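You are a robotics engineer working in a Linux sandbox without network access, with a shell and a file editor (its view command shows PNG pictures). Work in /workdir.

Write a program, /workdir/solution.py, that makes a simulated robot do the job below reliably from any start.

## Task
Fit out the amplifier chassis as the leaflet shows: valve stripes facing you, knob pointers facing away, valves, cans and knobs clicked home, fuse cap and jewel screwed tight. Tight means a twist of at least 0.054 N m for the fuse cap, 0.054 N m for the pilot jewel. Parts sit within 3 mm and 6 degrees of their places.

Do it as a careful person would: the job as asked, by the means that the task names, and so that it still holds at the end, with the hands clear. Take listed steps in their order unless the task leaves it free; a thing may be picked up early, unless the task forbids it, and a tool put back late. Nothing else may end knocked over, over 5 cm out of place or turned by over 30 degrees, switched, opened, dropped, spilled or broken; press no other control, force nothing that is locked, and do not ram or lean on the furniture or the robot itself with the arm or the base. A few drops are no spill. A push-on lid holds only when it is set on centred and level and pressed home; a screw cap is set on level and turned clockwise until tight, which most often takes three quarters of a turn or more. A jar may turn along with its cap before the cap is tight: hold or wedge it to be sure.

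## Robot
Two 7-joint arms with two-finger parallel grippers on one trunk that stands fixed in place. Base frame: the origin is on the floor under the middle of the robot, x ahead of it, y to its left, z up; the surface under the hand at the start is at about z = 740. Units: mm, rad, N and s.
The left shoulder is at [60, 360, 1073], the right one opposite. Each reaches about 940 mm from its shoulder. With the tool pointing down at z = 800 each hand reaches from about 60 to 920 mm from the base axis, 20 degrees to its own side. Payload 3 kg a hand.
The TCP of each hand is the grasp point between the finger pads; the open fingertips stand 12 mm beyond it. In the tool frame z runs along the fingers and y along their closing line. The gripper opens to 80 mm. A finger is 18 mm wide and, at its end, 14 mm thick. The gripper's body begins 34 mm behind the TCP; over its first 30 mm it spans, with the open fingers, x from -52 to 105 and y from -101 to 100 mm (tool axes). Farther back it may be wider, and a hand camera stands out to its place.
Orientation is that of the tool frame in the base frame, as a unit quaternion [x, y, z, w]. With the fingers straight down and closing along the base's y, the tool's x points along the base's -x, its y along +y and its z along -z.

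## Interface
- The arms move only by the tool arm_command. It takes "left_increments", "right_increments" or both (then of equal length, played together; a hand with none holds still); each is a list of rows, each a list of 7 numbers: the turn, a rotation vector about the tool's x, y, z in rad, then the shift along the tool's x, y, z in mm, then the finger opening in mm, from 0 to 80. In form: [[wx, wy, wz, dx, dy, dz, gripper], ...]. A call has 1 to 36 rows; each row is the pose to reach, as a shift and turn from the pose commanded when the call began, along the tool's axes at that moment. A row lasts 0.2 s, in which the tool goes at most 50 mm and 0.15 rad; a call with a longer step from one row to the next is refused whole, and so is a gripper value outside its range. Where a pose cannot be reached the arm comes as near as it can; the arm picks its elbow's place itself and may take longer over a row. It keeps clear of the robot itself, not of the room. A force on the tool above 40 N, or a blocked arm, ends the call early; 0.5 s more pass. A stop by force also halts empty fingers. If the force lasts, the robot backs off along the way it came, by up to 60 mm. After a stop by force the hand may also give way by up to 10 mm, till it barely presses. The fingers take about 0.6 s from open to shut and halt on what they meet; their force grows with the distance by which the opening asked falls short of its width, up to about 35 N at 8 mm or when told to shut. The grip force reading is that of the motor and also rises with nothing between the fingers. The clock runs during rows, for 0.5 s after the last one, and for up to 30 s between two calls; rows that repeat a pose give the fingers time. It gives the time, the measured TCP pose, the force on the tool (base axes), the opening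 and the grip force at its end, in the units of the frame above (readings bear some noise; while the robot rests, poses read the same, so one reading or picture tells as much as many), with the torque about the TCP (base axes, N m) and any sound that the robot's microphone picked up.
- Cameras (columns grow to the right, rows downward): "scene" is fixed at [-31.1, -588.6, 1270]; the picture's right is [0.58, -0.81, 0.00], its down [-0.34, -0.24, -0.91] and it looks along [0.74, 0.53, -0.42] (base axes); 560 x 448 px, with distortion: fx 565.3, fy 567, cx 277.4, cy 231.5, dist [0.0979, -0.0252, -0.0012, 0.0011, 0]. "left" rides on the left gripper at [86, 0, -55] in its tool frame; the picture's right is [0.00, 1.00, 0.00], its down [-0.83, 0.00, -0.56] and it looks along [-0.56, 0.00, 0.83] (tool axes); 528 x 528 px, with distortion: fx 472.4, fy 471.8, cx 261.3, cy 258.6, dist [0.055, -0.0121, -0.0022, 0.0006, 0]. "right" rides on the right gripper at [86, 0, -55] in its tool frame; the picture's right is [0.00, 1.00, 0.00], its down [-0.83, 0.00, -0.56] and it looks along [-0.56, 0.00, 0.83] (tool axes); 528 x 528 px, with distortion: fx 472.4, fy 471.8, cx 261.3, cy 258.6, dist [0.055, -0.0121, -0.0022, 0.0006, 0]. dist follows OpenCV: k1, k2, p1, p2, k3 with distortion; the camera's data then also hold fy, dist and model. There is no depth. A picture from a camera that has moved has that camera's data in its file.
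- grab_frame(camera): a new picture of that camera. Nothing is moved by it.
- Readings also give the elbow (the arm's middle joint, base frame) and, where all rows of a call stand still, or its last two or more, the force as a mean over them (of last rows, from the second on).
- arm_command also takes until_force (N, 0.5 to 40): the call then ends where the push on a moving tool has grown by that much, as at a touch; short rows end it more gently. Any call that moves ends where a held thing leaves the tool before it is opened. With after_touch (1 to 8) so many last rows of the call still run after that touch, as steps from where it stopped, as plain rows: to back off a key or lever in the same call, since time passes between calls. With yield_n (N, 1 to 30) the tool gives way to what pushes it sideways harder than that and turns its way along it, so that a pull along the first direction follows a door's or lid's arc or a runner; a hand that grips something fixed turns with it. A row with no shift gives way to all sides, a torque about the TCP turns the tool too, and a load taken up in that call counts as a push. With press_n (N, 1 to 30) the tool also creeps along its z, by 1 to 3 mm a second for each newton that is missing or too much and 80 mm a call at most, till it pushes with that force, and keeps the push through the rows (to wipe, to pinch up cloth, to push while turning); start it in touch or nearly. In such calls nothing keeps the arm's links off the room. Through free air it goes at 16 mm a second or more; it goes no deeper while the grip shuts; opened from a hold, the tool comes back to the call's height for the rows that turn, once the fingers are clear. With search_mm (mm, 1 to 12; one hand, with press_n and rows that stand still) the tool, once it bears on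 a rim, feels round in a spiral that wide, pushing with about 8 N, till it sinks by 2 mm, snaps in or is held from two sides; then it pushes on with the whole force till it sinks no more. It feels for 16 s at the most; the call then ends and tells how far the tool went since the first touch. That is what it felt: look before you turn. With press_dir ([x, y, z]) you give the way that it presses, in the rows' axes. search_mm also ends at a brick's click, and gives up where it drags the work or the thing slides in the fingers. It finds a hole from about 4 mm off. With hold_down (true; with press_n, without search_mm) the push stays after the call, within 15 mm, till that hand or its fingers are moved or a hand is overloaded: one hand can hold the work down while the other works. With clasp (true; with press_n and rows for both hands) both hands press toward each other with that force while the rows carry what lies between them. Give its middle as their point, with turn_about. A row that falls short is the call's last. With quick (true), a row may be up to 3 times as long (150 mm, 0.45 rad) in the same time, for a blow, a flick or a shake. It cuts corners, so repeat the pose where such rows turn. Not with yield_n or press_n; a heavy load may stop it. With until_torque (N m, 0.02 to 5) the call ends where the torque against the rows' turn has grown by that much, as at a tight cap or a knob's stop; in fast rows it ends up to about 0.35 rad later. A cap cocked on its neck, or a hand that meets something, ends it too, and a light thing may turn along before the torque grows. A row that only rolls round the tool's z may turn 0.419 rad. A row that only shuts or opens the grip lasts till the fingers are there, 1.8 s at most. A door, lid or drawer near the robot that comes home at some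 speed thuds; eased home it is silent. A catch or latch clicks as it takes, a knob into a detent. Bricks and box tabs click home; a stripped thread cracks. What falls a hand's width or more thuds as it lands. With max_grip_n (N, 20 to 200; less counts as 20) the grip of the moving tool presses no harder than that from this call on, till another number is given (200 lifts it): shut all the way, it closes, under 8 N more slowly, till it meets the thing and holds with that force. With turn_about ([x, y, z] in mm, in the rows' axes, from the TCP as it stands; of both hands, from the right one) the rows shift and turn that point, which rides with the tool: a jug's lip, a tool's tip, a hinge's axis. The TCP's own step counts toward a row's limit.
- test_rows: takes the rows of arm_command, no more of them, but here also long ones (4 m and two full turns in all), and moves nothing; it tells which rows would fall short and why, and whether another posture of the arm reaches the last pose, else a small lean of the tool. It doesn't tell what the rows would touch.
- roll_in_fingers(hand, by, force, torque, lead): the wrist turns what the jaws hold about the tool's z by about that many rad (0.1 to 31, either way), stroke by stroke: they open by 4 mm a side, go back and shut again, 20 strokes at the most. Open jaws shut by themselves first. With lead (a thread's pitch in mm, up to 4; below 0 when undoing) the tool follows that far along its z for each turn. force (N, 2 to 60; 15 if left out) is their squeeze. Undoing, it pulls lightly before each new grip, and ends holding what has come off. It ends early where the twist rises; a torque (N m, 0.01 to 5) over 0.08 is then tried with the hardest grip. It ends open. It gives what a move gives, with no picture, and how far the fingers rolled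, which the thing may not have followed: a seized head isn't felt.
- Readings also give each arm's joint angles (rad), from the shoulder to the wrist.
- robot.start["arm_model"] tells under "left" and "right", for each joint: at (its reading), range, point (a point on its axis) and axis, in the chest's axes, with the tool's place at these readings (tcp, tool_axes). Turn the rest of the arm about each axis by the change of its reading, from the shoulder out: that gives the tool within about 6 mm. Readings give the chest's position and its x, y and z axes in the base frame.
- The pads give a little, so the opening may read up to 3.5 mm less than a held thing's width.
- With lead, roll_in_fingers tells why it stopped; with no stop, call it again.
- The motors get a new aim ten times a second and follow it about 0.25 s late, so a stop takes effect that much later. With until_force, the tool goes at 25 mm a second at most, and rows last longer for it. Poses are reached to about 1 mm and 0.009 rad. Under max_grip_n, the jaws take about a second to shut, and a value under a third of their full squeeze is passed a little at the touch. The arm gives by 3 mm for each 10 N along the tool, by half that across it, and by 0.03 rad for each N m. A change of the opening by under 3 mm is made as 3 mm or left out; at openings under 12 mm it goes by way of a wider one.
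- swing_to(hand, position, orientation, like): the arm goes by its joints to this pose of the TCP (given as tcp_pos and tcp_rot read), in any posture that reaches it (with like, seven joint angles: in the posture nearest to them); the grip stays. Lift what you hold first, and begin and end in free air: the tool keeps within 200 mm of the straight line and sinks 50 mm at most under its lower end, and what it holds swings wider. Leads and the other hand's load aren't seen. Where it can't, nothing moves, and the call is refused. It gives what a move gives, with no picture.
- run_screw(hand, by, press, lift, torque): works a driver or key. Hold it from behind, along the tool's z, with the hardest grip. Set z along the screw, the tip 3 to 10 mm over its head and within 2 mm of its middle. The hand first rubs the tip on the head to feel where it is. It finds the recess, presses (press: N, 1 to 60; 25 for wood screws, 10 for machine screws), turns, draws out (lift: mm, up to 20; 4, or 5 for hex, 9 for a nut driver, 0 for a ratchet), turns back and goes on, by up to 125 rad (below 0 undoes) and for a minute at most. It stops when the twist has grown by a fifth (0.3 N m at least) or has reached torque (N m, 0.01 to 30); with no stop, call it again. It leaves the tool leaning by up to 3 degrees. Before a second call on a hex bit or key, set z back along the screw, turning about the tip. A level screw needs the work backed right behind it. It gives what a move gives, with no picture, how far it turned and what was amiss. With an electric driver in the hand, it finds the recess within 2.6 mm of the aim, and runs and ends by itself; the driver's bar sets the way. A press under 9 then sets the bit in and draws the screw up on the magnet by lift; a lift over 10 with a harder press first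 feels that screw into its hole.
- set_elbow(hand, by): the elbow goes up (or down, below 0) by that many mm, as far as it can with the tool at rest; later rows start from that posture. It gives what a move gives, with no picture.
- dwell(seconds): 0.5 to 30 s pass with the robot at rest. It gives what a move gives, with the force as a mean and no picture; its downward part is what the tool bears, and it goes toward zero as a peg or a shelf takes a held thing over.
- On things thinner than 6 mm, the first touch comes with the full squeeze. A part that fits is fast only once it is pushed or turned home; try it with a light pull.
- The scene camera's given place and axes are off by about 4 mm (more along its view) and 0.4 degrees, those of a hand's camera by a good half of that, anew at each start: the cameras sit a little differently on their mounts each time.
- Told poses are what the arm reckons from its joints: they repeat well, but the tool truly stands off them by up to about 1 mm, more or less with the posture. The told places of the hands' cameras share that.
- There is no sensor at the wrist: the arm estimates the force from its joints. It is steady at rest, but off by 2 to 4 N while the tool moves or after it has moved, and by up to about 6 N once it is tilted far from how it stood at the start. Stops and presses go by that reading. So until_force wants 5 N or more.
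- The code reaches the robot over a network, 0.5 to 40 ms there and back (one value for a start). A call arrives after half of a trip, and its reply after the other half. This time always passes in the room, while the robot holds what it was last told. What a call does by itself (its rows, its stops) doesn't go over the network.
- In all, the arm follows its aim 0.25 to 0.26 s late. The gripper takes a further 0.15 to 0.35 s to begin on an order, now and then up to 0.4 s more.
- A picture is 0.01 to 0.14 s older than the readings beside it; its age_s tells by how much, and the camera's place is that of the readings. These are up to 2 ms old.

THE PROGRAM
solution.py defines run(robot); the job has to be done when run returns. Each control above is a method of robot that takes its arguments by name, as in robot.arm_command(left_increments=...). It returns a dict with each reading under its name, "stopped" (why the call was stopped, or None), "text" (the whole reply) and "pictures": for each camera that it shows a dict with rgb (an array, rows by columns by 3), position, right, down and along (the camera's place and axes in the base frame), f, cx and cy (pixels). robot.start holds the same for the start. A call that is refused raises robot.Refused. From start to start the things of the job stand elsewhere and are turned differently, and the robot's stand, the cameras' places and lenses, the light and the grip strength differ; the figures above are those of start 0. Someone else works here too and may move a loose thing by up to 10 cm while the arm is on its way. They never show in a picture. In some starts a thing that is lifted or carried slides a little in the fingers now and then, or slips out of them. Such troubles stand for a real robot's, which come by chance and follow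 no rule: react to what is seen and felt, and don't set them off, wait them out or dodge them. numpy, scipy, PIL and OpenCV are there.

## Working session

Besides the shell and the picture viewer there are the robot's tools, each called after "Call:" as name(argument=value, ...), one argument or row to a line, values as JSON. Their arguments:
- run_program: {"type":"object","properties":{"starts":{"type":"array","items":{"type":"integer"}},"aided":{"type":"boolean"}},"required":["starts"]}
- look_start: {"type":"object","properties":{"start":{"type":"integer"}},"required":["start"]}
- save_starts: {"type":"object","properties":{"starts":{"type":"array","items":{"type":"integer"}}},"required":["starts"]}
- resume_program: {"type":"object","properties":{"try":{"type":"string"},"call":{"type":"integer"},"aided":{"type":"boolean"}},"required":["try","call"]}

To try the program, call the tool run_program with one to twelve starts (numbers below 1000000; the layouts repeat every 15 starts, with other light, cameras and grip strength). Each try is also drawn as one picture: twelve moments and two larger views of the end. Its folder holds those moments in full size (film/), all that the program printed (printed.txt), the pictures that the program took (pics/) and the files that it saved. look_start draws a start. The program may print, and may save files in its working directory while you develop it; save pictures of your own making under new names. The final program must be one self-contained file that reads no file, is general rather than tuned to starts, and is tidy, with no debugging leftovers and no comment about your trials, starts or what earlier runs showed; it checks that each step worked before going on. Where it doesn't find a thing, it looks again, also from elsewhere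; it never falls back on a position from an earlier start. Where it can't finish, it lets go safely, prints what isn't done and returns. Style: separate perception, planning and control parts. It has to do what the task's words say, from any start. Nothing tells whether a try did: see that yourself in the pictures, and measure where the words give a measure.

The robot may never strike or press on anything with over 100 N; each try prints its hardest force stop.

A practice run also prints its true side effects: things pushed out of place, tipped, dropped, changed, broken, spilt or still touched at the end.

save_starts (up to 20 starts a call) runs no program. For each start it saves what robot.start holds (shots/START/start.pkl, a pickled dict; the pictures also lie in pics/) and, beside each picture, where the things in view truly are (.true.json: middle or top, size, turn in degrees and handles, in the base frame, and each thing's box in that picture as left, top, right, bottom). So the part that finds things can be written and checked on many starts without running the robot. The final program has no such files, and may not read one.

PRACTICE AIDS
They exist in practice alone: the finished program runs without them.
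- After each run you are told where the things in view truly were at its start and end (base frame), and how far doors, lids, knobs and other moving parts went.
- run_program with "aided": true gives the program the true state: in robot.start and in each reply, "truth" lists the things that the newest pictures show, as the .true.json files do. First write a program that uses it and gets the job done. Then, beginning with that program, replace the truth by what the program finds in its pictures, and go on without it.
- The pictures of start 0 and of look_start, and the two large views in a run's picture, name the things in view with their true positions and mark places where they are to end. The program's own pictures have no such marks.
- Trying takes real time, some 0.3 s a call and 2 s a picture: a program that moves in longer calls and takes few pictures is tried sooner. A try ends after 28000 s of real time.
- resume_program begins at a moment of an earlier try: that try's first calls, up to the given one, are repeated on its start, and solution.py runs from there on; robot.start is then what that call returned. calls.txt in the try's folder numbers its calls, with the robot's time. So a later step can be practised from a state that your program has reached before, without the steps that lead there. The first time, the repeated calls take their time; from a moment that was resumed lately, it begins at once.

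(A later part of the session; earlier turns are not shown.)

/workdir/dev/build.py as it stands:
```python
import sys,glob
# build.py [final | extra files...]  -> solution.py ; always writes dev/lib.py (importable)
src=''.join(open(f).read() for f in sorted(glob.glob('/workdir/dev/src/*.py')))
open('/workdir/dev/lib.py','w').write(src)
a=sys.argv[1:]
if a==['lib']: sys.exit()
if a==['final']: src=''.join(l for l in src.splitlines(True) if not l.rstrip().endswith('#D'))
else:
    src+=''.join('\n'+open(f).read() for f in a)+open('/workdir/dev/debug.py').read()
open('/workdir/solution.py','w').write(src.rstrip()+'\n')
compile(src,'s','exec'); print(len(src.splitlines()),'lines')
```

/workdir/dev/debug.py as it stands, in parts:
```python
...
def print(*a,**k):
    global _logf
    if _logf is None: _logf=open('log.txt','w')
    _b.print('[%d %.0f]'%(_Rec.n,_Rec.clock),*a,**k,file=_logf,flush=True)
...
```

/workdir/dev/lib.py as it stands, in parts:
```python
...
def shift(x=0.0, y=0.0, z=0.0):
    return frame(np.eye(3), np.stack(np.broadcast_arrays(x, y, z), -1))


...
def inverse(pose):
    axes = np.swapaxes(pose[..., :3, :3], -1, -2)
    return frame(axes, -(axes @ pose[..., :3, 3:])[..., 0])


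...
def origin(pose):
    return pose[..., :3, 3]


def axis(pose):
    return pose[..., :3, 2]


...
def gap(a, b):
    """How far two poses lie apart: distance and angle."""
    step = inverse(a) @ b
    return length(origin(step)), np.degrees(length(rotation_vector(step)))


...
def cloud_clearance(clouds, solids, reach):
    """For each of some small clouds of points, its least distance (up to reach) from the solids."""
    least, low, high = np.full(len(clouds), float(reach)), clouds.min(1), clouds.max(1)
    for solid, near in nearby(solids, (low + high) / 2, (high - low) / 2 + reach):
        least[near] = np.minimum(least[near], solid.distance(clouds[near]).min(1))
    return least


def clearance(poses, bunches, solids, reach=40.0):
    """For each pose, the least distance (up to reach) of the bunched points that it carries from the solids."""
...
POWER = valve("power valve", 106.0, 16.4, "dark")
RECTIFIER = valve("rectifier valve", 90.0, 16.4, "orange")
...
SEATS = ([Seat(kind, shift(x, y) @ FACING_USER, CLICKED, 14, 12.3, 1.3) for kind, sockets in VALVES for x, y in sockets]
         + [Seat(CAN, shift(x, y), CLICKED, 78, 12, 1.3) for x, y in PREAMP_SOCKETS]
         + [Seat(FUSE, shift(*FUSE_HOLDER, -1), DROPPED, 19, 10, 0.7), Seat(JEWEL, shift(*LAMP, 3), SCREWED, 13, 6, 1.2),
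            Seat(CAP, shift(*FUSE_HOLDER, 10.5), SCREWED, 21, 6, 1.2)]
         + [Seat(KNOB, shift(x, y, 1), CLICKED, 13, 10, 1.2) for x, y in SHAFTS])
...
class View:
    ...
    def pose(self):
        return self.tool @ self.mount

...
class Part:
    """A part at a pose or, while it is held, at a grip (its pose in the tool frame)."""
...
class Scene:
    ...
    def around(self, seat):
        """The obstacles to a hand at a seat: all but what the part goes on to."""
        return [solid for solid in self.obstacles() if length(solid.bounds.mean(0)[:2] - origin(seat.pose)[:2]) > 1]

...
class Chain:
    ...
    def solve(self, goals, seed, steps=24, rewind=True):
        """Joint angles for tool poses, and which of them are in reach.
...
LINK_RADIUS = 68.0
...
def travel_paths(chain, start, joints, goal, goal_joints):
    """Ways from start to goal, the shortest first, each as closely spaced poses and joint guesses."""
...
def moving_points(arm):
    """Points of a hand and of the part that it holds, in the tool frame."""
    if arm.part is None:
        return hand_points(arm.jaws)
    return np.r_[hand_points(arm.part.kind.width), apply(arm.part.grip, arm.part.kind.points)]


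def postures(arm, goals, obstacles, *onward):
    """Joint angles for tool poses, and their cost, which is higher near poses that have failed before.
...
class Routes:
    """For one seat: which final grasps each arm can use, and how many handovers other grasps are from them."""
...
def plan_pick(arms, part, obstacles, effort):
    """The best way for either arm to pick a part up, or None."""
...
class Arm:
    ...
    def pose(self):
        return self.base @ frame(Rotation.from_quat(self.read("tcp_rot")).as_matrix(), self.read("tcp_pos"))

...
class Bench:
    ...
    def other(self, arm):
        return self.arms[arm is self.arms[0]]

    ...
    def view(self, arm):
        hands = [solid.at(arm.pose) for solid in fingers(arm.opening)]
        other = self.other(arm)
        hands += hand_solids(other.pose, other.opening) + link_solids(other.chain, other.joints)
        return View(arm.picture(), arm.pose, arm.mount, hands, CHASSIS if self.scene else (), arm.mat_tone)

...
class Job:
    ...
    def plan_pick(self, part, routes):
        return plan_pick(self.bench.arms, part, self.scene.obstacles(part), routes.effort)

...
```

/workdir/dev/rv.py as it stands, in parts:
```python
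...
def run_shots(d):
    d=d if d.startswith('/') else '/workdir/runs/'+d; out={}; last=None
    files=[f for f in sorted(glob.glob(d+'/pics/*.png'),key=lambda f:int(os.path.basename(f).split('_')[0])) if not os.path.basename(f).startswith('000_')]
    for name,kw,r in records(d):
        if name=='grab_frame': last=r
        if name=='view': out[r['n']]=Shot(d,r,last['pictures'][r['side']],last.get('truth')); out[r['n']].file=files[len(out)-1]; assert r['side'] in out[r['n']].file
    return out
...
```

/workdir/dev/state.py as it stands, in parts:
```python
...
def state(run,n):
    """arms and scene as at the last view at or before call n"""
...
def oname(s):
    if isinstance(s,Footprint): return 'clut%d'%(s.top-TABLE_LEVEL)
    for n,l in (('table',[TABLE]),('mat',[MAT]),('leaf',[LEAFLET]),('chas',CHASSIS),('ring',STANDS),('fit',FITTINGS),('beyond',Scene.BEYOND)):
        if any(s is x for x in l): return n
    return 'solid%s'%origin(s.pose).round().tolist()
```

```bash
cd /workdir/dev; export OMP_NUM_THREADS=1; python3 build.py lib; cat > t_k.py <<'E'
from state import *
np.set_printoptions(precision=2,suppress=True,linewidth=200)
def why(b,arm,goal):
    obstacles=b.obstacles(arm)
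    j,c=postures(arm,goal[None],obstacles); print('goal cost',c,j[0],'from',arm.joints)
    points=moving_points(arm)
    ends = clearance(np.array([arm.pose, goal]), points, obstacles)[:, None] - 1.5
    print('ends',ends.ravel())
    for k,(path,guesses) in enumerate(travel_paths(arm.chain,arm.pose,arm.joints,goal,j[0])):
        room, from_ends = clearance(path, points, obstacles), np.array([gap(end, path)[0] for end in (arm.pose, goal)])
        wide, passable = (np.all(room > np.minimum(most, (ends + slope * from_ends).min(0))) for most, slope in ((12, 0.15), (5, 0.02)))
        joints, reached = arm.chain.solve(path, guesses, 12, rewind=False)
        links = cloud_clearance(arm.chain.links(joints), obstacles, LINK_RADIUS + 1)
        i=room.argmin(); who=[oname(s) for s in obstacles if clearance(path[i][None],points,[s])[0]<room[i]+0.5]
        print(k,len(path),'room %.1f at %d'%(room.min(),i),who,wide,passable,'reach',''.join('+' if r else '-' for r in reached),'jump %.2f'%abs(np.diff(joints[1:, 3:], axis=0)).max(initial=0),'links %.0f %.0f'%(links[0],links.min()))
if __name__=='__main__':
    b=state('012_start103',347); r,l=b.arms
    l.part,r.part=Part(RECTIFIER,r.part.pose,inverse(l.pose)@(r.pose@shift(z=50))@r.part.grip),None
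    why(b,r,r.base@b.PARKS['right'])
E
python3 t_k.py
```

```text
goal cost [0.59] [-0.04 -0.66 -0.31  2.72 -0.21  1.07 -0.18] from [-1.16  1.03  1.58  2.83  0.48 -0.04  0.46]
ends [16.39 38.5 ]
0 30 room 17.9 at 0 ['solid[-114.0, 5.0, 132.0]'] True True reach ++++++++++++++++++++++++++++++ jump 0.88 links 69 69
1 30 room -9.6 at 8 ['chas'] False False reach ++++++++++++++++++++++++++++++ jump 0.10 links 69 69
2 39 room 7.2 at 4 ['solid[-116.0, 78.0, 150.0]'] False True reach +++++++++++++++++++++++++++++++++++++++ jump 0.76 links 69 69
3 39 room 7.2 at 4 ['solid[-116.0, 78.0, 150.0]'] False True reach +++++++++++++++++++++++++++++++++++++++ jump 0.79 links 69 69
4 44 room 7.5 at 4 ['solid[-116.0, 78.0, 150.0]'] False True reach ++++++++++++++++++++++++++++++++++++++++++++ jump 0.76 links 69 69
5 44 room 7.5 at 4 ['solid[-116.0, 78.0, 150.0]'] False True reach ++++++++++++++++++++++++++++++++++++++++++++ jump 0.78 links 69 69
6 50 room 6.3 at 4 ['solid[-116.0, 78.0, 150.0]'] False True reach ++++++++++++++++++++++++++++++++++++++++++++++++++ jump 0.78 links 69 69
7 50 room 6.3 at 4 ['solid[-116.0, 78.0, 150.0]'] False True reach ++++++++++++++++++++++++++++++++++++++++++++++++++ jump 0.78 links 69 69
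8 48 room 4.3 at 5 ['solid[-116.0, 78.0, 150.0]'] False False reach ++++++++++++++++++++++++++++++++++++++++++++++++ jump 0.84 links 69 69
9 48 room 4.3 at 5 ['solid[-116.0, 78.0, 150.0]'] False False reach ++++++++++++++++++++++++++++++++++++++++++++++++ jump 0.84 links 69 69
10 58 room 6.0 at 4 ['solid[-116.0, 78.0, 150.0]'] False True reach ++++++++++++++++++++++++++++++++++++++++++++++++++++++++++ jump 0.79 links 69 69
11 58 room 6.0 at 4 ['solid[-116.0, 78.0, 150.0]'] False True reach ++++++++++++++++++++++++++++++++++++++++++++++++++++++++++ jump 0.79 links 69 69
12 58 room 3.8 at 5 ['solid[-116.0, 78.0, 150.0]'] False False reach ++++++++--++++++++++++++++++++++++++++++++++++++++++++++++ jump 0.85 links 69 69
13 58 room 3.8 at 5 ['solid[-116.0, 78.0, 150.0]'] False False reach ++++++++--++++++++++++++++++++++++++++++++++++++++++++++++ jump 0.85 links 69 69
14 69 room 5.8 at 4 ['solid[-116.0, 78.0, 150.0]'] False True reach +++++++++++++++++++++++++++++++++++++++++++++++++++++++++++++++++++++ jump 0.81 links 69 69
15 69 room 5.8 at 4 ['solid[-116.0, 78.0, 150.0]'] False True reach +++++++++++++++++++++++++++++++++++++++++++++++++++++++++++++++++++++ jump 0.81 links 69 69
```

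```bash
cd /workdir/dev; export OMP_NUM_THREADS=1; cat > t_mem.py <<'E'
from state import *
import resource,time
def rss(t): print(t,resource.getrusage(resource.RUSAGE_SELF).ru_maxrss//1024,'MB',round(time.process_time(),1))
rss('import')
b=state('012_start103',52); rss('state')
seat=SEATS[0]; routes=Routes(b.arms,seat,b.scene.around(seat)); rss('routes')
for p in b.scene.loose:
    if p.kind is POWER: plan_pick(b.arms,p,b.scene.obstacles(p),routes.effort); rss('pick')
S=run_shots('012_start103'); vs=[S[n].view() for n in sorted(S) if n<=48]; rss('views')
sv=[v for v,n in zip(vs,sorted(S)) if S[n].mat_tone is not None or 1]
print(len(vs))
E
python3 t_mem.py; cat src/32_fit.py src/34_find.py
```

```text
import 92 MB 0.4
state 138 MB 0.6
routes 138 MB 1.0
pick 190 MB 3.1
pick 305 MB 4.7
pick 305 MB 8.0
pick 317 MB 9.4
views 317 MB 9.9
23


# =============================================================================
# Perception: fitting the shape of a part to pictures
# =============================================================================

def contour(kind, eye):
    """Edges of a part as seen from a point in its frame: points, tangents, weights and styles."""
    bearing, distance = np.degrees(np.arctan2(eye[1], eye[0])), np.hypot(eye[0], eye[1]) + 1e-6
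    pieces = []
    for r0, s0, r1, s1, weight in kind.sides:
        count = max(int(np.hypot(r1 - r0, s1 - s0) / 2.2), 2)
        along = (np.arange(count) + 0.7) / (count + 0.4)
        radii, heights = r0 + along * (r1 - r0), s0 + along * (s1 - s0)
        cosine = (radii + (r0 - r1) / (s1 - s0) * (heights - eye[2])) / distance
        for side in (-1, 1):
            outward = circle(1, bearing + side * np.degrees(np.arccos(np.clip(cosine, -1, 1))))
            pieces.append((outward * radii[:, None] + Z * heights[:, None], unit(outward * (r1 - r0) + Z * (s1 - s0)),
                           weight * (abs(cosine) < 1), np.full(count, STEP)))
    for radius, height, weight, style in kind.rims:
        angles = np.linspace(-180, 180, max(int(radius * 2.6), 16), endpoint=False)
        near = abs(angles) < 80 if style else np.ones(len(angles))
        pieces.append((circle(radius, bearing + angles) + Z * height, circle(1, bearing + angles + 90),
                       weight * near, np.full(len(angles), style)))
    points, tangents, weights, styles = (np.concatenate(column) for column in zip(*pieces))
    weights = weights * length(np.cross(tangents, unit(points - eye)))
    keep = weights > 0.1
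    for solid in kind.opaque:
        keep &= ~solid.blocks(eye, points)
    return points[keep], tangents[keep], weights[keep], styles[keep]


class EdgeMatch:
    """For each edge point of a part, the contrast in one view along a line across it."""

    def __init__(self, kind, pose, view, span, grain, others):
        points, tangents, weights, styles = contour(kind, apply(inverse(pose), view.eye))
        shown = view.shows(apply(pose, points), others)
        self.view, self.points, self.expected = view, points[shown], weights[shown]
        self.scale = view.focal[0] / length(apply(pose, kind.middle) - view.eye)
        world = apply(pose, self.points)
        self.pixels = view.project(world)
        along = unit(view.project(world + tangents[shown] @ pose[:3, :3].T * 0.3) - self.pixels)
        self.normals = along[:, ::-1] * [1, -1]
        width, reach = float(np.clip(grain * self.scale, 0.7, 3.0)), max(span * self.scale, 1.6)
        self.offsets = np.linspace(-reach, reach, 2 * int(np.clip(2 * reach / width, 6, 24)) + 1)
        self.contrast = self.measure(along, styles[shown], width)
        self.strength = self.contrast / (self.contrast + 0.12)
        self.found, self.weights = self.nearest_edges()

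    def measure(self, along, styles, width):
        image = self.view.smooth(width * 0.8)
        centres = self.pixels[:, None] + self.offsets[:, None] * self.normals[:, None]

        def colours(across):
            spots = centres + across * self.normals[:, None]
            return (lookup(image, spots + along[:, None] * 0.6 * self.scale)
                    + lookup(image, spots - along[:, None] * 0.6 * self.scale)) / 2

        before, after = colours(-width), colours(width)
        level = (before + after).mean(-1) / 2 + 25
        hues = [np.diff(np.log(side + 12), axis=-1) * [1.7, 1.0] for side in (before, after)]
        contrast = np.hypot((after - before).mean(-1) / level, length(hues[1] - hues[0]))
        if styles.any():
            flank = max(1.6, 1.1 * self.scale)
            middle, sign = colours(0).mean(-1), styles[:, None]
            rise = [sign * (middle - colours(side * flank).mean(-1)) for side in (-1, 1)]
            line = np.maximum(0.7 * np.minimum(*rise) + 0.3 * np.maximum(*rise), 0) * 1.6 / level
            contrast = np.where(sign != 0, line, contrast)
        return contrast

    def nearest_edges(self):
        """For each point the offset (pixels) of the likeliest edge, and how much it counts."""
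        contrast, offsets = self.contrast, self.offsets
        peak = (contrast[:, 1:-1] >= contrast[:, :-2]) & (contrast[:, 1:-1] > contrast[:, 2:])
        merit = peak * self.strength[:, 1:-1] * np.exp(-1.2 * (offsets[1:-1] / offsets[-1]) ** 2)
        rows, best = np.arange(len(merit)), merit.argmax(1) + 1
        a, b, c = (contrast[rows, best + i] for i in (-1, 0, 1))
        fine = np.clip((a - c) / (2 * np.minimum(a - 2 * b + c, -1e-9)), -1, 1)
        weights = self.expected * self.strength[rows, best] * (merit.max(1, initial=0) > 0)
        return offsets[best] + fine * (offsets[1] - offsets[0]), weights

    def moved(self, poses):
        """How far (pixels) the edge points lie along their lines, for a pose or a stack."""
        return np.sum((self.view.project(apply(poses, self.points)) - self.pixels) * self.normals, -1)

    def misfit(self, poses):
        """Distances (mm) of the edge points from their edges."""
        return (self.moved(poses) - self.found) / self.scale

    def votes(self, shifts):
        """How much edge the points meet when they move along their lines by rows of pixels."""
        ridges = self.strength - 0.6 * ndimage.uniform_filter1d(self.strength, 9, axis=1)
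        columns = np.clip(np.round((shifts - self.offsets[0]) / (self.offsets[1] - self.offsets[0])), 0, len(self.offsets) - 1)
        return ridges[np.arange(len(ridges)), columns.astype(int)] @ self.expected


def match_edges(kind, pose, views, span, grain, others):
    matches = [EdgeMatch(kind, pose, view, span, grain, others) for view in views]
    return [match for match in matches if len(match.points) > 5]


def search_edges(kind, pose, views, about, ranges, others=()):
    """The pose, among those on a grid of shifts and turns in a frame, that meets the most edges."""
    steps = np.stack(grid(*ranges), -1)
    used = np.flatnonzero(np.ptp(steps, axis=0) > 0)
    probes = about @ nudge(np.eye(6)[used] * 0.1) @ inverse(about) @ pose
    matches = match_edges(kind, pose, views, 1.4 * abs(steps[:, :3]).max(), 0.9, others)
    if not matches:
        return pose
    votes = sum(match.votes(steps[:, used] @ match.moved(probes) / 0.1) for match in matches)
    votes = votes * (1 - 0.04 * np.sum((steps[:, used] / abs(steps[:, used]).max(0)) ** 2, 1))
    return about @ nudge(steps[votes.argmax()]) @ inverse(about) @ pose


def near_to(pose, kind, spread, tilt):
    """A prior: the part's middle lies within spread (mm, for x, y, z) and its axis within tilt of a pose."""
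    def misfit(poses):
        moved = (apply(poses, kind.middle) - apply(pose, kind.middle)) / spread
        return np.concatenate([moved, (axis(poses) - axis(pose)) / np.radians(tilt)], -1)
    return misfit


def fit_edges(kind, pose, views, prior, spans=(2.5, 1.4, 0.8), others=()):
    """The pose that lays a part's edges on those of the views, and how well they agree (0 to 1)."""
    centre = shift(*kind.middle)
    probes = centre @ nudge(np.r_[np.zeros((1, 6)), np.eye(6)[:5] * 0.05]) @ inverse(centre)
    for span in spans:
        matches = match_edges(kind, pose, views, span, span / 5, others)
        if not matches:
            return pose, 0.0
        tolerance = np.concatenate([np.full(len(m.points), max(span / 3.5, 0.5 / m.scale)) for m in matches])
        weights = np.concatenate([m.weights for m in matches])
        for _ in range(4):
            errors = np.concatenate([m.misfit(pose @ probes) for m in matches], 1) / tolerance
            trust = weights / (1 + errors[0] ** 2) ** 2
            errors = np.c_[errors * np.sqrt(trust / 3), prior(pose @ probes)]
            slopes = (errors[1:] - errors[0]).T / 0.05
            step = np.linalg.solve(slopes.T @ slopes + 1e-3 * np.eye(5), -slopes.T @ errors[0])
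            pose = pose @ centre @ nudge([*step, 0]) @ inverse(centre)
    agreement = sum(m.weights @ np.exp(-(m.misfit(pose) / max(0.6, 0.9 / m.scale)) ** 2) for m in matches)
    return pose, agreement / sum(m.expected.sum() for m in matches)


def held_at(grip):
    """The point of a part's axis that lies between the pads, in the part's frame."""
    return apply(inverse(grip), Z * PAD_MIDDLE) * Z


def between_pads(kind, tool, grip):
    """A prior: the part lies near a grip, square to the pads and midway between them."""
    loose, station = near_to(tool @ grip, kind, 4.0, 8.0), held_at(grip)

    def misfit(poses):
        local = inverse(tool) @ poses
        return np.c_[loose(poses), apply(local, station)[:, 1] / 0.3, axis(local)[:, 1] / np.radians(0.8)]
    return misfit


def fit_in_hand(kind, tool, grip, view, reach=6.0):
    """The grip in which a view shows a held part, within some mm of the expected one, and the agreement.

    A view tells the distance of a short piece poorly: that is kept as expected, unless the part has clearly moved."""
    shifts, swings = np.linspace(-reach, reach, 13), np.linspace(-1, 1, 11) * reach * 1.5
    pose = search_edges(kind, tool @ grip, [view], tool @ shift(z=PAD_MIDDLE), (shifts, [0], shifts, [0], swings, [0]))
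    square = between_pads(kind, tool, inverse(tool) @ pose)
    pose, agreement = fit_edges(kind, pose, [view], square, (2.0, 1.2, 0.7))
    edges = contour(kind, apply(inverse(pose), view.eye))[0]
    edges = edges[view.shows(apply(pose, edges))]
    if len(edges) < 6:
        return grip, 0.0
    sight, station = unit(apply(pose, edges.mean(0)) - view.eye), held_at(grip)
    moved = apply(pose, station) - apply(tool @ grip, station)
    seen_within, expected_within = 0.5 if np.ptp(edges[:, 2]) > 50 else 2.0, 0.8 + length(np.cross(moved, sight))
    pose = shift(*-sight * (moved @ sight) / (1 + (expected_within / seen_within) ** 2)) @ pose
    depth = apply(pose, station) @ sight

    def prior(poses):
        return np.c_[square(poses), (apply(poses, station) @ sight - depth) / 0.1]

    return inverse(tool) @ fit_edges(kind, pose, [view], prior, (1.0, 0.6))[0], agreement


def track(kind, pose, view, others=()):
    """The pose of a part in a new view, a few mm at most from the expected one, and the agreement."""
    shifts = np.linspace(-3, 3, 13)
    about = frame(view.pose[:3, :3], apply(pose, kind.middle))
    pose = search_edges(kind, pose, [view], about, (shifts, shifts, [0], [0], [0], [0]), others)
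    return fit_edges(kind, pose, [view], near_to(pose, kind, 1.0, 1.5), (1.6, 1.0, 0.6), others)


# =============================================================================
# Perception: finding loose parts
# =============================================================================

# Middles and spreads of tones, measured from the tone of the mat.
COLOURS = {
    "mat": ((-0.1, 0.0, 0.0), (0.6, 0.045, 0.05)),
    "wood": ((0.25, 0.38, 0.19), (0.45, 0.05, 0.06)),
    "floor": ((-0.7, 0.39, 0.05), (0.6, 0.055, 0.1)),
    "grey": ((0.1, 0.215, -0.09), (0.9, 0.05, 0.09)),
    "orange": ((0.2, 0.53, 0.68), (0.4, 0.07, 0.17)),
    "red": ((-0.2, 1.3, 0.03), (0.5, 0.3, 0.17)),
}


def measure_mat_tone(views):
    """The tone that one camera gives to the mat."""
    points = np.stack(grid(np.arange(-165, 150, 6), np.arange(-375, 376, 6), [MAT_LEVEL]), -1)
    tones = np.concatenate([lookup(view.tones, view.project(points[view.shows(points, CHASSIS)])) for view in views])
    green = tones[tones[:, 1] < np.percentile(tones[:, 1], 20) + 0.08]
    return np.median(green, 0)


class Colours:
    """How strongly each pixel of a view speaks for (1) or against (-1) each colour of a part."""

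    def __init__(self, view):
        self.view = view
        tones = view.tones - view.mat_tone.astype(np.float32)
        on_mat = length(tones[..., 1:]) < 0.05
        if on_mat.mean() > 0.03:
            tones[..., 0] -= np.clip(np.percentile(tones[on_mat, 0], 60), -0.4, 0.4)
        likely = {name: np.exp(-0.5 * np.sum(((tones - np.float32(middle)) / np.float32(spread)) ** 2, 2))
                  for name, (middle, spread) in COLOURS.items()}
        self.mat, self.wood = likely["mat"], likely["wood"] + likely["floor"]
        self.open = cv2.copyMakeBorder((~view.covered_by(view.hands, 4))[2:-2, 2:-2].astype(np.float32), 2, 2, 2, 2, cv2.BORDER_CONSTANT)
        plain = view.covered_by([LEAFLET, *STANDS, *view.fixed], 2)
        self.known = plain | (self.open == 0)
        found = {name: likely[name] / (likely[name] + self.mat + self.wood + 0.02) for name in ("grey", "orange", "red")}
        found["dark"] = found["grey"] * np.clip((0.3 - tones[..., 0]) / 0.3, 0, 1)
        found["bright"] = found["grey"] * np.clip((tones[..., 0] - 0.0) / 0.35, 0, 1)
        pixel_area = (length(view.eye - MAT_LEVEL * Z - view.eye * [1, 1, 0]) / axis(view.pose)[2] / view.focal[0]) ** 2
        for name in ("orange", "red"):
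            labels = ndimage.label(blur(found[name], 2.0) > 0.4)[0]
            found[name][(np.bincount(labels.ravel())[labels] * pixel_area > 1800) & (labels > 0)] = 0
        self.evidence = {}
        for name, share in found.items():
            evidence = blur(2 * share - 1, 1.2)
            self.evidence[name] = self.open * np.where(plain & (name not in ("orange", "red")), np.minimum(evidence, 0), evidence)

    def explain(self, solids):
        """Pixels of a part that has been recognised speak for no other."""
        covered = self.view.covered_by(solids, 1)
        self.known |= self.view.covered_by(solids, 4)
        for evidence in self.evidence.values():
            evidence[covered] = np.minimum(evidence[covered], -0.2)


def silhouette(kind, poses, eye):
    """Patches of points on and just round a part, for a stack of poses: (colour, points, weights)."""
    along, sight = axis(poses), unit(eye - apply(poses, kind.middle))
    side = unit(np.cross(along, sight) + 1e-6)
    front = np.cross(side, along)
    cosine, sine = np.sum(along * sight, 1)[:, None], np.sum(front * sight, 1)[:, None]
    facing, margin = np.where(cosine > 0, 1.0, -1.0), 2.5
    sky = 0.5 * np.arctan2(side[:, 2:], front[:, 2:] + 0.1)    # shiny flanks that face down mirror the ground

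    def points(heights, across, forward):
        heights, across, forward = np.broadcast_arrays(heights, across, forward + 0 * sine)
        return (origin(poses)[:, None] + heights[..., None] * along[:, None] + across[..., None] * side[:, None]
                + forward[..., None] * front[:, None])

    patches, arc = [], np.radians([-42, -14, 14, 42])
    for radius, low, high, colour, outer, weight in kind.paint:
        stations = np.linspace(low + 2, high - 2, int((high - low) / 14) + 2)
        area = 50 * outer * (0.3 + 0.7 * sine)
        heights, angles = grid(stations, arc)
        patches.append((colour, points(heights, radius * np.sin(angles + sky), radius * np.cos(angles + sky)), weight * area))
        heights, signs = grid(stations, [-1, 1])
        patches.append((colour, points(heights, signs * (outer + margin), 0.0), -0.45 * area))
    for sign, band in ((1, max(kind.paint, key=lambda b: b[2])), (-1, min(kind.paint, key=lambda b: b[1]))):
        radius, low, high, colour, outer, weight = band
        end, disc = (high if sign > 0 else low), circle(0.7 * radius, np.arange(30, 360, 60))
        patches.append((colour, points(end, disc[:, 0], disc[:, 1]), (60 if sign > 0 and kind is not CAN else 20) * outer * weight * np.maximum(sign * cosine, 0)))
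        beyond, reach = (kind.length if sign > 0 else 0) + sign * margin * sine, outer + margin * abs(cosine)
        rim = points(beyond, reach * np.sin(1.3 * arc), -sign * facing * reach * np.cos(1.3 * arc))
        patches.append((colour, rim, -14 * outer + 0 * sine))
    return patches


def colour_score(kind, poses, colours):
    """How well the colours of the views agree with each pose (-1 to 1), and how many views show it."""
    total, seen = np.zeros(len(poses)), np.zeros(len(poses))
    for colour in colours:
        view = colour.view
        near = np.all(abs(view.project(apply(poses, kind.middle)) - view.centre) < view.centre + 20, 1)
        if not near.any():
            continue
        agree = shown = whole = 0
        for name, points, weight in silhouette(kind, poses[near], view.eye):
            pixels, weight = view.project(points), weight[:, 0]
            agree = agree + weight * lookup(colour.evidence[name], pixels).mean(1)
            shown = shown + abs(weight) * lookup(colour.open, pixels).mean(1)
            whole = whole + abs(weight)
        clear = ~np.any([solid.blocks(view.eye, apply(poses[near], kind.middle) + 8 * Z) for solid in CHASSIS], 0)
        total[near] += clear * agree / whole
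        seen[near] += clear * shown / whole
    return total / (seen + 0.25), seen


def support_gaps(kind, poses):
    """How far each half of a part floats above (or sinks into) what it could lie on."""
    gaps = np.min([solid.distance(kind.lowest_line(poses)) for solid in SUPPORTS], 0)
    upper = kind.profile[:, 1] > kind.length / 2
    return np.stack([gaps[..., ~upper].min(-1), gaps[..., upper].min(-1)], -1)


def set_on_ground(kind, poses):
    points = kind.lowest_line(poses)
    return shift(z=(ground_level(points) - points[..., 2]).max(-1)) @ poses


def colour_peaks(kind, colours, most):
    """Places where the views show a patch of the colour of a part's first band."""
    radius, low, high, name = kind.paint[0][:4]
    found = []
    for colour in colours:
        under = shift(*(colour.view.eye + axis(colour.view.pose) * (MAT_LEVEL - colour.view.eye[2]) / axis(colour.view.pose)[2]))
        patch, _, points = colour.view.plan_view(colour.evidence[name], shift(z=radius) @ under, 260, 2.0)
        size = min(radius, high - low) / 2.0
        inner = blur(patch, 0.5 * size)
        merit = inner - 0.5 * blur(patch, 1.5 * size)
        crest = sum(merit == cv2.dilate(merit, np.ones(window)) for window in ((1, 5), (5, 1)))
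        peaks = (crest >= (1 if high - low > 30 or name == "dark" else 2)) & (inner > 0.0)
        peaks &= (points[..., 0] > TABLE_EDGE - 50) & (points[..., 0] < 300) & (abs(points[..., 1]) < 600)
        rays = points[peaks] - colour.view.eye
        level = ground_level(points[peaks]) + radius
        found += list(zip(merit[peaks], colour.view.eye + rays * ((level - colour.view.eye[2]) / rays[:, 2])[:, None]))
    left, places = np.reshape([place for _, place in sorted(found, key=lambda peak: -peak[0])], (-1, 3)), []
    while len(left) and len(places) < most:
        places.append(left[0])
        left = left[length(left - left[0]) > 9]
    return np.reshape(places, (-1, 3))


def first_guesses(kind, colours):
    """Poses of a part lying, leaning or standing at the peaks of its colour."""
    places = colour_peaks(kind, colours, 120 if kind in (POWER, CAN) else 40)
    small = kind.family == "small"
    headings, tilts = grid(np.arange(0, 360, 30 if small else 15), (90, 42) if small else (90, 77, 103))
    if kind.family != "valve":
        headings, tilts = np.r_[headings, 0], np.r_[tilts, 0]
    turned = turn(Z, headings) @ turn(Y, tilts) @ shift(z=-np.mean(kind.paint[0][1:3]))
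    poses = set_on_ground(kind, (shift(*places.T)[:, None] @ turned).reshape(-1, 4, 4))
    return poses


def holder_poses(kind):
    holders = {"valve": RINGS, "fuse": [FUSE_STAND]}.get(kind.family, [])
    return np.reshape([shift(x, y, MAT_LEVEL + (kind is not FUSE)) for x, y in holders], (-1, 4, 4))


def distinct(kind, poses, scores, most, apart):
    """Indices of the best poses whose ends lie some way apart."""
    ends, chosen = apply(poses, np.array([0 * Z, kind.length * Z])), []
    for i in np.argsort(-scores):
        if not chosen or length(ends[chosen] - ends[i]).max(1).min() > apart:
            chosen.append(i)
            if len(chosen) == most:
                break
    return chosen


def stands(poses):
    return axis(poses)[..., 2] > 0.995


def unsteadiness(kind, poses):
    """0 for a part that rests by itself, 1 if something unknown would have to prop it, more off the table."""
    propped = np.tanh(np.maximum(support_gaps(kind, poses).max(-1) - 1, 0) / 3) * ~stands(poses)
    return propped + np.clip((TABLE_EDGE - kind.length / 5 - apply(poses, kind.middle)[..., 0]) / 3, 0, 9)


def climb(kind, poses, colours):
    """Moves each pose, on the ground, to where the colours agree best with it."""
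    along, across, swing, tip = grid(*[(0, -1, 1)] * 4)
    lever = np.degrees(2 / max(kind.length, 1.5 * kind.width))
    for size in (5, 3.5, 2.5, 1.5, 1):
        centred = frame_along(Z, axis(poses), apply(poses, kind.middle))[:, None]
        lying = ~stands(poses)[:, None]
        moves = shift(size * along, size * across) @ turn(Z, size * lever * swing) @ turn(Y, size * lever * tip * lying)
        moved = set_on_ground(kind, centred @ moves @ inverse(centred) @ poses[:, None])
        scores = colour_score(kind, moved.reshape(-1, 4, 4), colours)[0].reshape(len(poses), -1)
        scores -= 0.12 * unsteadiness(kind, moved)
        poses = moved[np.arange(len(poses)), scores.argmax(1)]
    return poses, scores.max(1)


def resting(kind, pose):
    """A prior: the part stays near a pose, and most likely touches what it lies on."""
    if stands(pose):
        return near_to(pose, kind, np.array([6.0, 6.0, 0.1]), 1.5 if kind.family == "valve" else 0.1)
    loose = near_to(pose, kind, np.array([6.0, 6.0, 4.0]), 12.0)
    return lambda poses: np.c_[loose(poses), 5 * np.tanh(support_gaps(kind, poses) / 2.5)]


def upended(kind, pose):
    return pose @ shift(z=kind.length) @ FLIP


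@dataclass(eq=False)
class Sighting:
    kind: Kind
    pose: np.ndarray
    colour: float
    edges: float
    seen: float

    @property
    def score(self):
        usual = stands(self.pose) == (self.kind is not CAN)
        return 0.5 * self.colour + self.edges + 0.05 * usual - 0.06 * unsteadiness(self.kind, self.pose)


def best_views(views, point, most):
    views = [view for view in views if view.shows(point[None])[0]]
    return sorted(views, key=lambda view: length(view.eye - point))[:most]


def settle(kind, pose, colours):
    """Fits a part's edges, starting from a pose, and rates the result."""
    views = best_views([colour.view for colour in colours], apply(pose, kind.middle) + 8 * Z, 3)
    shifts = np.linspace(-1, 1, 15) * np.clip(kind.length / 9, 4, 8)
    swings = [0] if stands(pose) else np.linspace(-1, 1, 9) * np.clip(600 / kind.length, 7, 20)
    about = frame_along(Z, axis(pose), apply(pose, kind.middle))
    pose = search_edges(kind, pose, views, about, (shifts, shifts, [0], [0], [0], swings))
    pose, edges = fit_edges(kind, pose, views, resting(kind, pose))
    colour, seen = colour_score(kind, pose[None], colours)
    return Sighting(kind, pose, colour[0], edges, seen[0])


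def sight_kind(kind, colours, expected, count):
    """Candidates for the parts of one kind, starting also from the poses where some are expected."""
    poses = [] if kind is FUSE else first_guesses(kind, colours)
    if len(poses):
        scores = colour_score(kind, poses, colours)[0] - 0.08 * unsteadiness(kind, poses)
        poses = poses[distinct(kind, poses, scores, 6 * count + 8, 12)]
        poses, scores = climb(kind, poses, colours)
        poses = [poses[i] for i in distinct(kind, poses, scores, 3 * count + 3, 8) if scores[i] > 0.12]
    poses = [*poses, *expected]
    if kind in (POWER, CAN):
        poses = [*poses, *[upended(kind, pose) for pose in poses]]
    if kind.family == "small":
        poses = [*poses, *[set_on_ground(kind, shift(*apply(pose, kind.middle))) for pose in poses if not stands(pose)]]
    held = holder_poses(kind)
    held = held[colour_score(kind, held, colours)[0] > -0.1] if len(held) else held
    return [settle(kind, pose, colours) for pose in [*poses, *held]]


def overlap(a, b):
    """How deep two parts would reach into each other."""
    spine = apply(a.pose, np.linspace(0.15, 0.85, 7)[:, None] * Z * a.kind.length)
    return a.kind.width / 2 - min(solid.at(b.pose).distance(spine).min() for solid in b.kind.body)


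def find_parts(colours, counts, expected, thorough):
    """The best sightings that do not share their room, no more of each kind than there are.

    Large and plain ones are taken first.  A faint one counts where a part was expected, or in a thorough search."""
    def credible(sighting, floor):
        middle = apply(sighting.pose, sighting.kind.middle)
        awaited = any(part.kind is sighting.kind and length(part.middle - middle) < 15 for part in expected)
        return sighting.score > floor and (thorough or awaited or sighting.score > 0.66)

    chosen = []
    for kinds, floor in (([RECTIFIER, PREAMP, POWER, CAN], 0.52), ([JEWEL, KNOB, CAP], 0.52), (KINDS, 0.33)):
        wanted = counts if thorough or floor > 0.5 else {kind: sum(part.kind is kind for part in expected) for kind in kinds}
        missing = {kind: wanted[kind] - sum(c.kind is kind for c in chosen) for kind in kinds}
        sightings = [sighting for kind, count in missing.items() if count > 0
                     for sighting in sight_kind(kind, colours, [p.pose for p in expected if p.kind is kind], count)]
        ALL.extend(sightings)  #D
        for sighting in sorted(sightings, key=lambda s: -s.score):
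            if (credible(sighting, floor) and missing[sighting.kind] > 0
                    and all(max(overlap(sighting, c), overlap(c, sighting)) < 11 for c in chosen)):
                chosen.append(sighting)
                missing[sighting.kind] -= 1
                for colour in colours:
                    colour.explain([solid.at(sighting.pose) for solid in sighting.kind.body])
    return chosen
ALL=[]  #D
```

```bash
cd /workdir/dev; export OMP_NUM_THREADS=1; sed -n '/^\[381 /,/^\[416 /p' ../runs/012_start104/log.txt | grep -v "   mine" | cut -c1-150; sed -n '/^\[45[0-9] /,/^\[470 /p' ../runs/012_start106/log.txt | grep -v "   mine" | cut -c1-150; sed -n '/^\[42[0-9] /,/^\[436 /p' ../runs/012_start108/log.txt | grep -v "   mine" | cut -c1-150
cat > t_k2.py <<'E'
from t_k import *
import sys
for run,n,side in (('012_start104',403,'left'),('012_start104',415,'right'),('012_start106',469,'right'),('012_start108',435,'left')):
    b=state(run,n); arm=[a for a in b.arms if a.side==side][0]; o=b.other(arm)
    print(run,n,side,'holders',[a.side for a in b.arms if a.part], 'pose',origin(arm.pose),axis(arm.pose))
    if arm.part:
        o.part,arm.part=Part(arm.part.kind,arm.part.pose,inverse(o.pose)@(arm.pose@shift(z=50))@arm.part.grip),None
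    why(b,arm,arm.base@b.PARKS[side])
E
python3 t_k2.py | cut -c1-170 | grep -v "^[3579] \|^1[0-9] "
```

```text
[381 880] PICK ('left', 's52 p0 r-45', np.float64(45.64), 'cost 1.8 effort 0.4')
[384 893] track agree 0.54 colour 0.45 moved [ 0.4 -0.2  0.2]
[388 900] descent short 0.5
[389 901] take left preamp valve opening 28.5
[391 903] grip left agree 0.55 moved [ 0.  -0.2 -0.8] 0.3 deg s52 p-0 r-45
[391 903] visits ['s24 p135 r45', 's24 p135 r-135', 's24 p135 r0']
[395 916] grip left agree 0.53 moved [ 1.4  0.2 -1.2] 0.8 deg s51 p-1 r-46
[396 916] guest s24 p135 r45 agree 0.76 moved [ 0.9 -0.4 -0.1]
[400 923] take right preamp valve opening 31.0
[403 928] preamp valve at (-10, 60): the left arm has no way to go
[403 928] visits ['s63 p0 r0', 's63 p0 r-12', 's63 p0 r12']
[406 932] grip right agree 0.69 moved [-1.6  0.1 -1.1] 3.3 deg s25 p132 r45
[407 932] guest s63 p0 r0 agree 0.56 moved [ 0.1  0.8 -0.6]
[412 940] take left preamp valve opening 28.5
[415 945] preamp valve at (-10, 60): the right arm has no way to go
[415 945] preamp valve at (-10, 60): the right arm has no way to go
[415 945] preamp valve at (-10, 60): the right arm has no way to go
[415 945] visits ['s24 p90 r0', 's24 p90 r-180', 's24 p135 r0']
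[416 957] meet: the right arm has no way to go
[453 912] take right preamp valve opening 31.1
[458 919] grip right agree 0.65 moved [0.1 0.2 1. ] 2.3 deg s24 p138 r45
[458 919] visits ['s63 p0 r0', 's63 p0 r-12', 's63 p0 r12']
[461 924] grip right agree 0.68 moved [-0.9  0.  -0.8] 3.4 deg s24 p134 r45
[462 924] guest s63 p0 r0 agree 0.59 moved [ 0.1 -1.2 -0.1]
[466 930] take left preamp valve opening 28.6
[469 934] preamp valve at (-10, 60): the right arm has no way to go
[469 934] preamp valve at (-10, 60): the right arm has no way to go
[469 934] preamp valve at (-10, 60): the right arm has no way to go
[469 934] visits ['s24 p90 r0', 's24 p90 r-180', 's24 p135 r0']
[470 949] meet: the right arm has no way to go
[420 918] take left screening can opening 39.3
[422 920] grip left agree 0.54 moved [-1.1 -0.  -2.2] 2.2 deg s22 p73 r180
[422 920] visits ['s68 p0 r0', 's68 p0 r180', 's68 p0 r150']
[426 934] grip left agree 0.66 moved [ 0.4 -0.   1. ] 1.5 deg s23 p74 r180
[427 934] guest s68 p0 r0 agree 0.57 moved [ 0.  -0.1 -1.3]
[432 942] take right screening can opening 39.7
[435 946] screening can at (-10, 140): the left arm has no way to go
[435 946] screening can at (-10, 140): the left arm has no way to go
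[435 946] screening can at (-10, 140): the left arm has no way to go
[435 946] visits ['s14 p90 r0', 's14 p90 r-180', 's14 p135 r0']
[436 952] meet: the left arm has no way to go
012_start104 403 left holders ['left'] pose [-110.15   73.54  186.28] [-0.   -0.92 -0.39]
goal cost [0.54] [-0.16 -0.54 -0.38  2.62 -0.22  1.04 -0.37] from [-1.23  1.15  1.6   2.86  0.11 -0.03  0.03]
ends [17.03 38.5 ]
0 36 room 18.5 at 0 ['solid[-112.0, 47.0, 175.0]'] True True reach ++++++++++++++++++++++++++++++++++++ jump 0.96 links 69 69
1 36 room -10.7 at 14 ['table'] False False reach ++++++++++++++++++++++++++++++++++++ jump 0.07 links 69 69
2 41 room 18.5 at 0 ['solid[-112.0, 47.0, 175.0]'] True True reach +++++++++++++++++++++++++++++++++++++++++ jump 0.97 links 69 69
4 46 room 18.5 at 0 ['solid[-112.0, 47.0, 175.0]'] True True reach ++++++++++++++++++++++++++++++++++++++++++++++ jump 0.71 links 69 69
6 52 room 18.5 at 0 ['solid[-112.0, 47.0, 175.0]'] True True reach ++++++++++++++++++++++++++++++++++++++++++++++++++++ jump 0.71 links 69 69
8 51 room 17.9 at 1 ['solid[-112.0, 47.0, 175.0]'] True True reach ++++++++--+++++++++++++++++++++++++++++++++++++++++ jump 0.96 links 69 69
012_start104 415 right holders ['right'] pose [-109.77  -48.86  176.52] [-0.02  0.92 -0.38]
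goal cost [0.58] [-0.26 -0.64 -0.09  2.72 -0.06  1.05 -0.31] from [-1.32  1.06  1.73  2.83  0.74  0.11 -2.04]
ends [22.92 38.5 ]
0 29 room 24.4 at 0 ['solid[-111.0, -16.0, 149.0]'] True True reach +++++++++++++++++++++++++++++ jump 0.87 links 69 69
1 29 room -16.4 at 7 ['chas'] False False reach +++++++++++++++++++++++++++++ jump 0.11 links 69 69
2 35 room 24.4 at 0 ['solid[-111.0, -16.0, 149.0]'] True True reach +++++++++++++++++++++++++++++++++++ jump 0.85 links 69 69
4 40 room 24.4 at 0 ['solid[-111.0, -16.0, 149.0]'] True True reach ++++++++++++++++++++++++++++++++++++++++ jump 0.82 links 69 69
6 47 room 24.4 at 0 ['solid[-111.0, -16.0, 149.0]'] True True reach +++++++++++++++++++++++++++++++++++++++++++++++ jump 0.97 links 69 69
8 44 room 24.4 at 0 ['solid[-111.0, -16.0, 149.0]'] True True reach ++++++-+++++++++++++++++++++++++++++++++++++ jump 1.05 links 69 69
012_start106 469 right holders ['right'] pose [-109.21  -55.01  174.67] [-0.02  0.93 -0.36]
goal cost [0.58] [-0.26 -0.63 -0.09  2.72 -0.06  1.05 -0.31] from [-1.31  1.09  1.71  2.82  0.79  0.09 -2.09]
ends [22.48 38.5 ]
0 29 room 24.0 at 0 ['solid[-110.0, -21.0, 149.0]'] True True reach +++++++++++++++++++++++++++++ jump 0.67 links 69 69
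1 29 room -17.5 at 7 ['chas'] False False reach +++++++++++++++++++++++++++++ jump 0.10 links 69 69
2 35 room 24.0 at 0 ['solid[-110.0, -21.0, 149.0]'] True True reach +++++++++++++++++++++++++++++++++++ jump 0.66 links 69 69
4 40 room 24.0 at 0 ['solid[-110.0, -21.0, 149.0]'] True True reach ++++++++++++++++++++++++++++++++++++++++ jump 0.89 links 69 69
6 46 room 24.0 at 0 ['solid[-110.0, -21.0, 149.0]'] True True reach ++++++++++++++++++++++++++++++++++++++++++++++ jump 0.79 links 69 69
8 44 room 24.0 at 0 ['solid[-110.0, -21.0, 149.0]'] True True reach ++++++-+++++++++++++++++++++++++++++++++++++ jump 0.86 links 69 69
012_start108 435 left holders ['left'] pose [-110.25  -18.95  132.36] [-0.   -0.59 -0.81]
goal cost [0.52] [-0.23 -0.53 -0.31  2.63 -0.18  1.03 -0.41] from [-1.28  0.69  1.59  2.71 -0.29  0.28 -1.04]
ends [22.73 38.5 ]
0 33 room 24.2 at 0 ['solid[-110.0, -61.0, 105.0]'] True True reach +++++++++++++++++++++++++++++++++ jump 0.99 links 69 69
1 33 room -11.7 at 10 ['chas'] False False reach +++++++++++++++++++++++++++++++++ jump 0.14 links 69 69
2 42 room 24.2 at 0 ['solid[-110.0, -61.0, 105.0]'] True True reach ++++++++++++++++++++++++++++++++++++++++++ jump 0.88 links 69 69
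4 47 room 24.2 at 0 ['solid[-110.0, -61.0, 105.0]'] True True reach +++++++++++++++++++++++++++++++++++++++++++++++ jump 0.88 links 69 69
6 54 room 24.2 at 0 ['solid[-110.0, -61.0, 105.0]'] True True reach ++++++++++++++++++++++++++++++++++++++++++++++++++++++ jump 0.88 links 69 69
8 51 room 24.2 at 0 ['solid[-110.0, -61.0, 105.0]'] True True reach +++++++++++++++++++++++++++++++++++++++++++++++++++ jump 0.94 links 69 69
```

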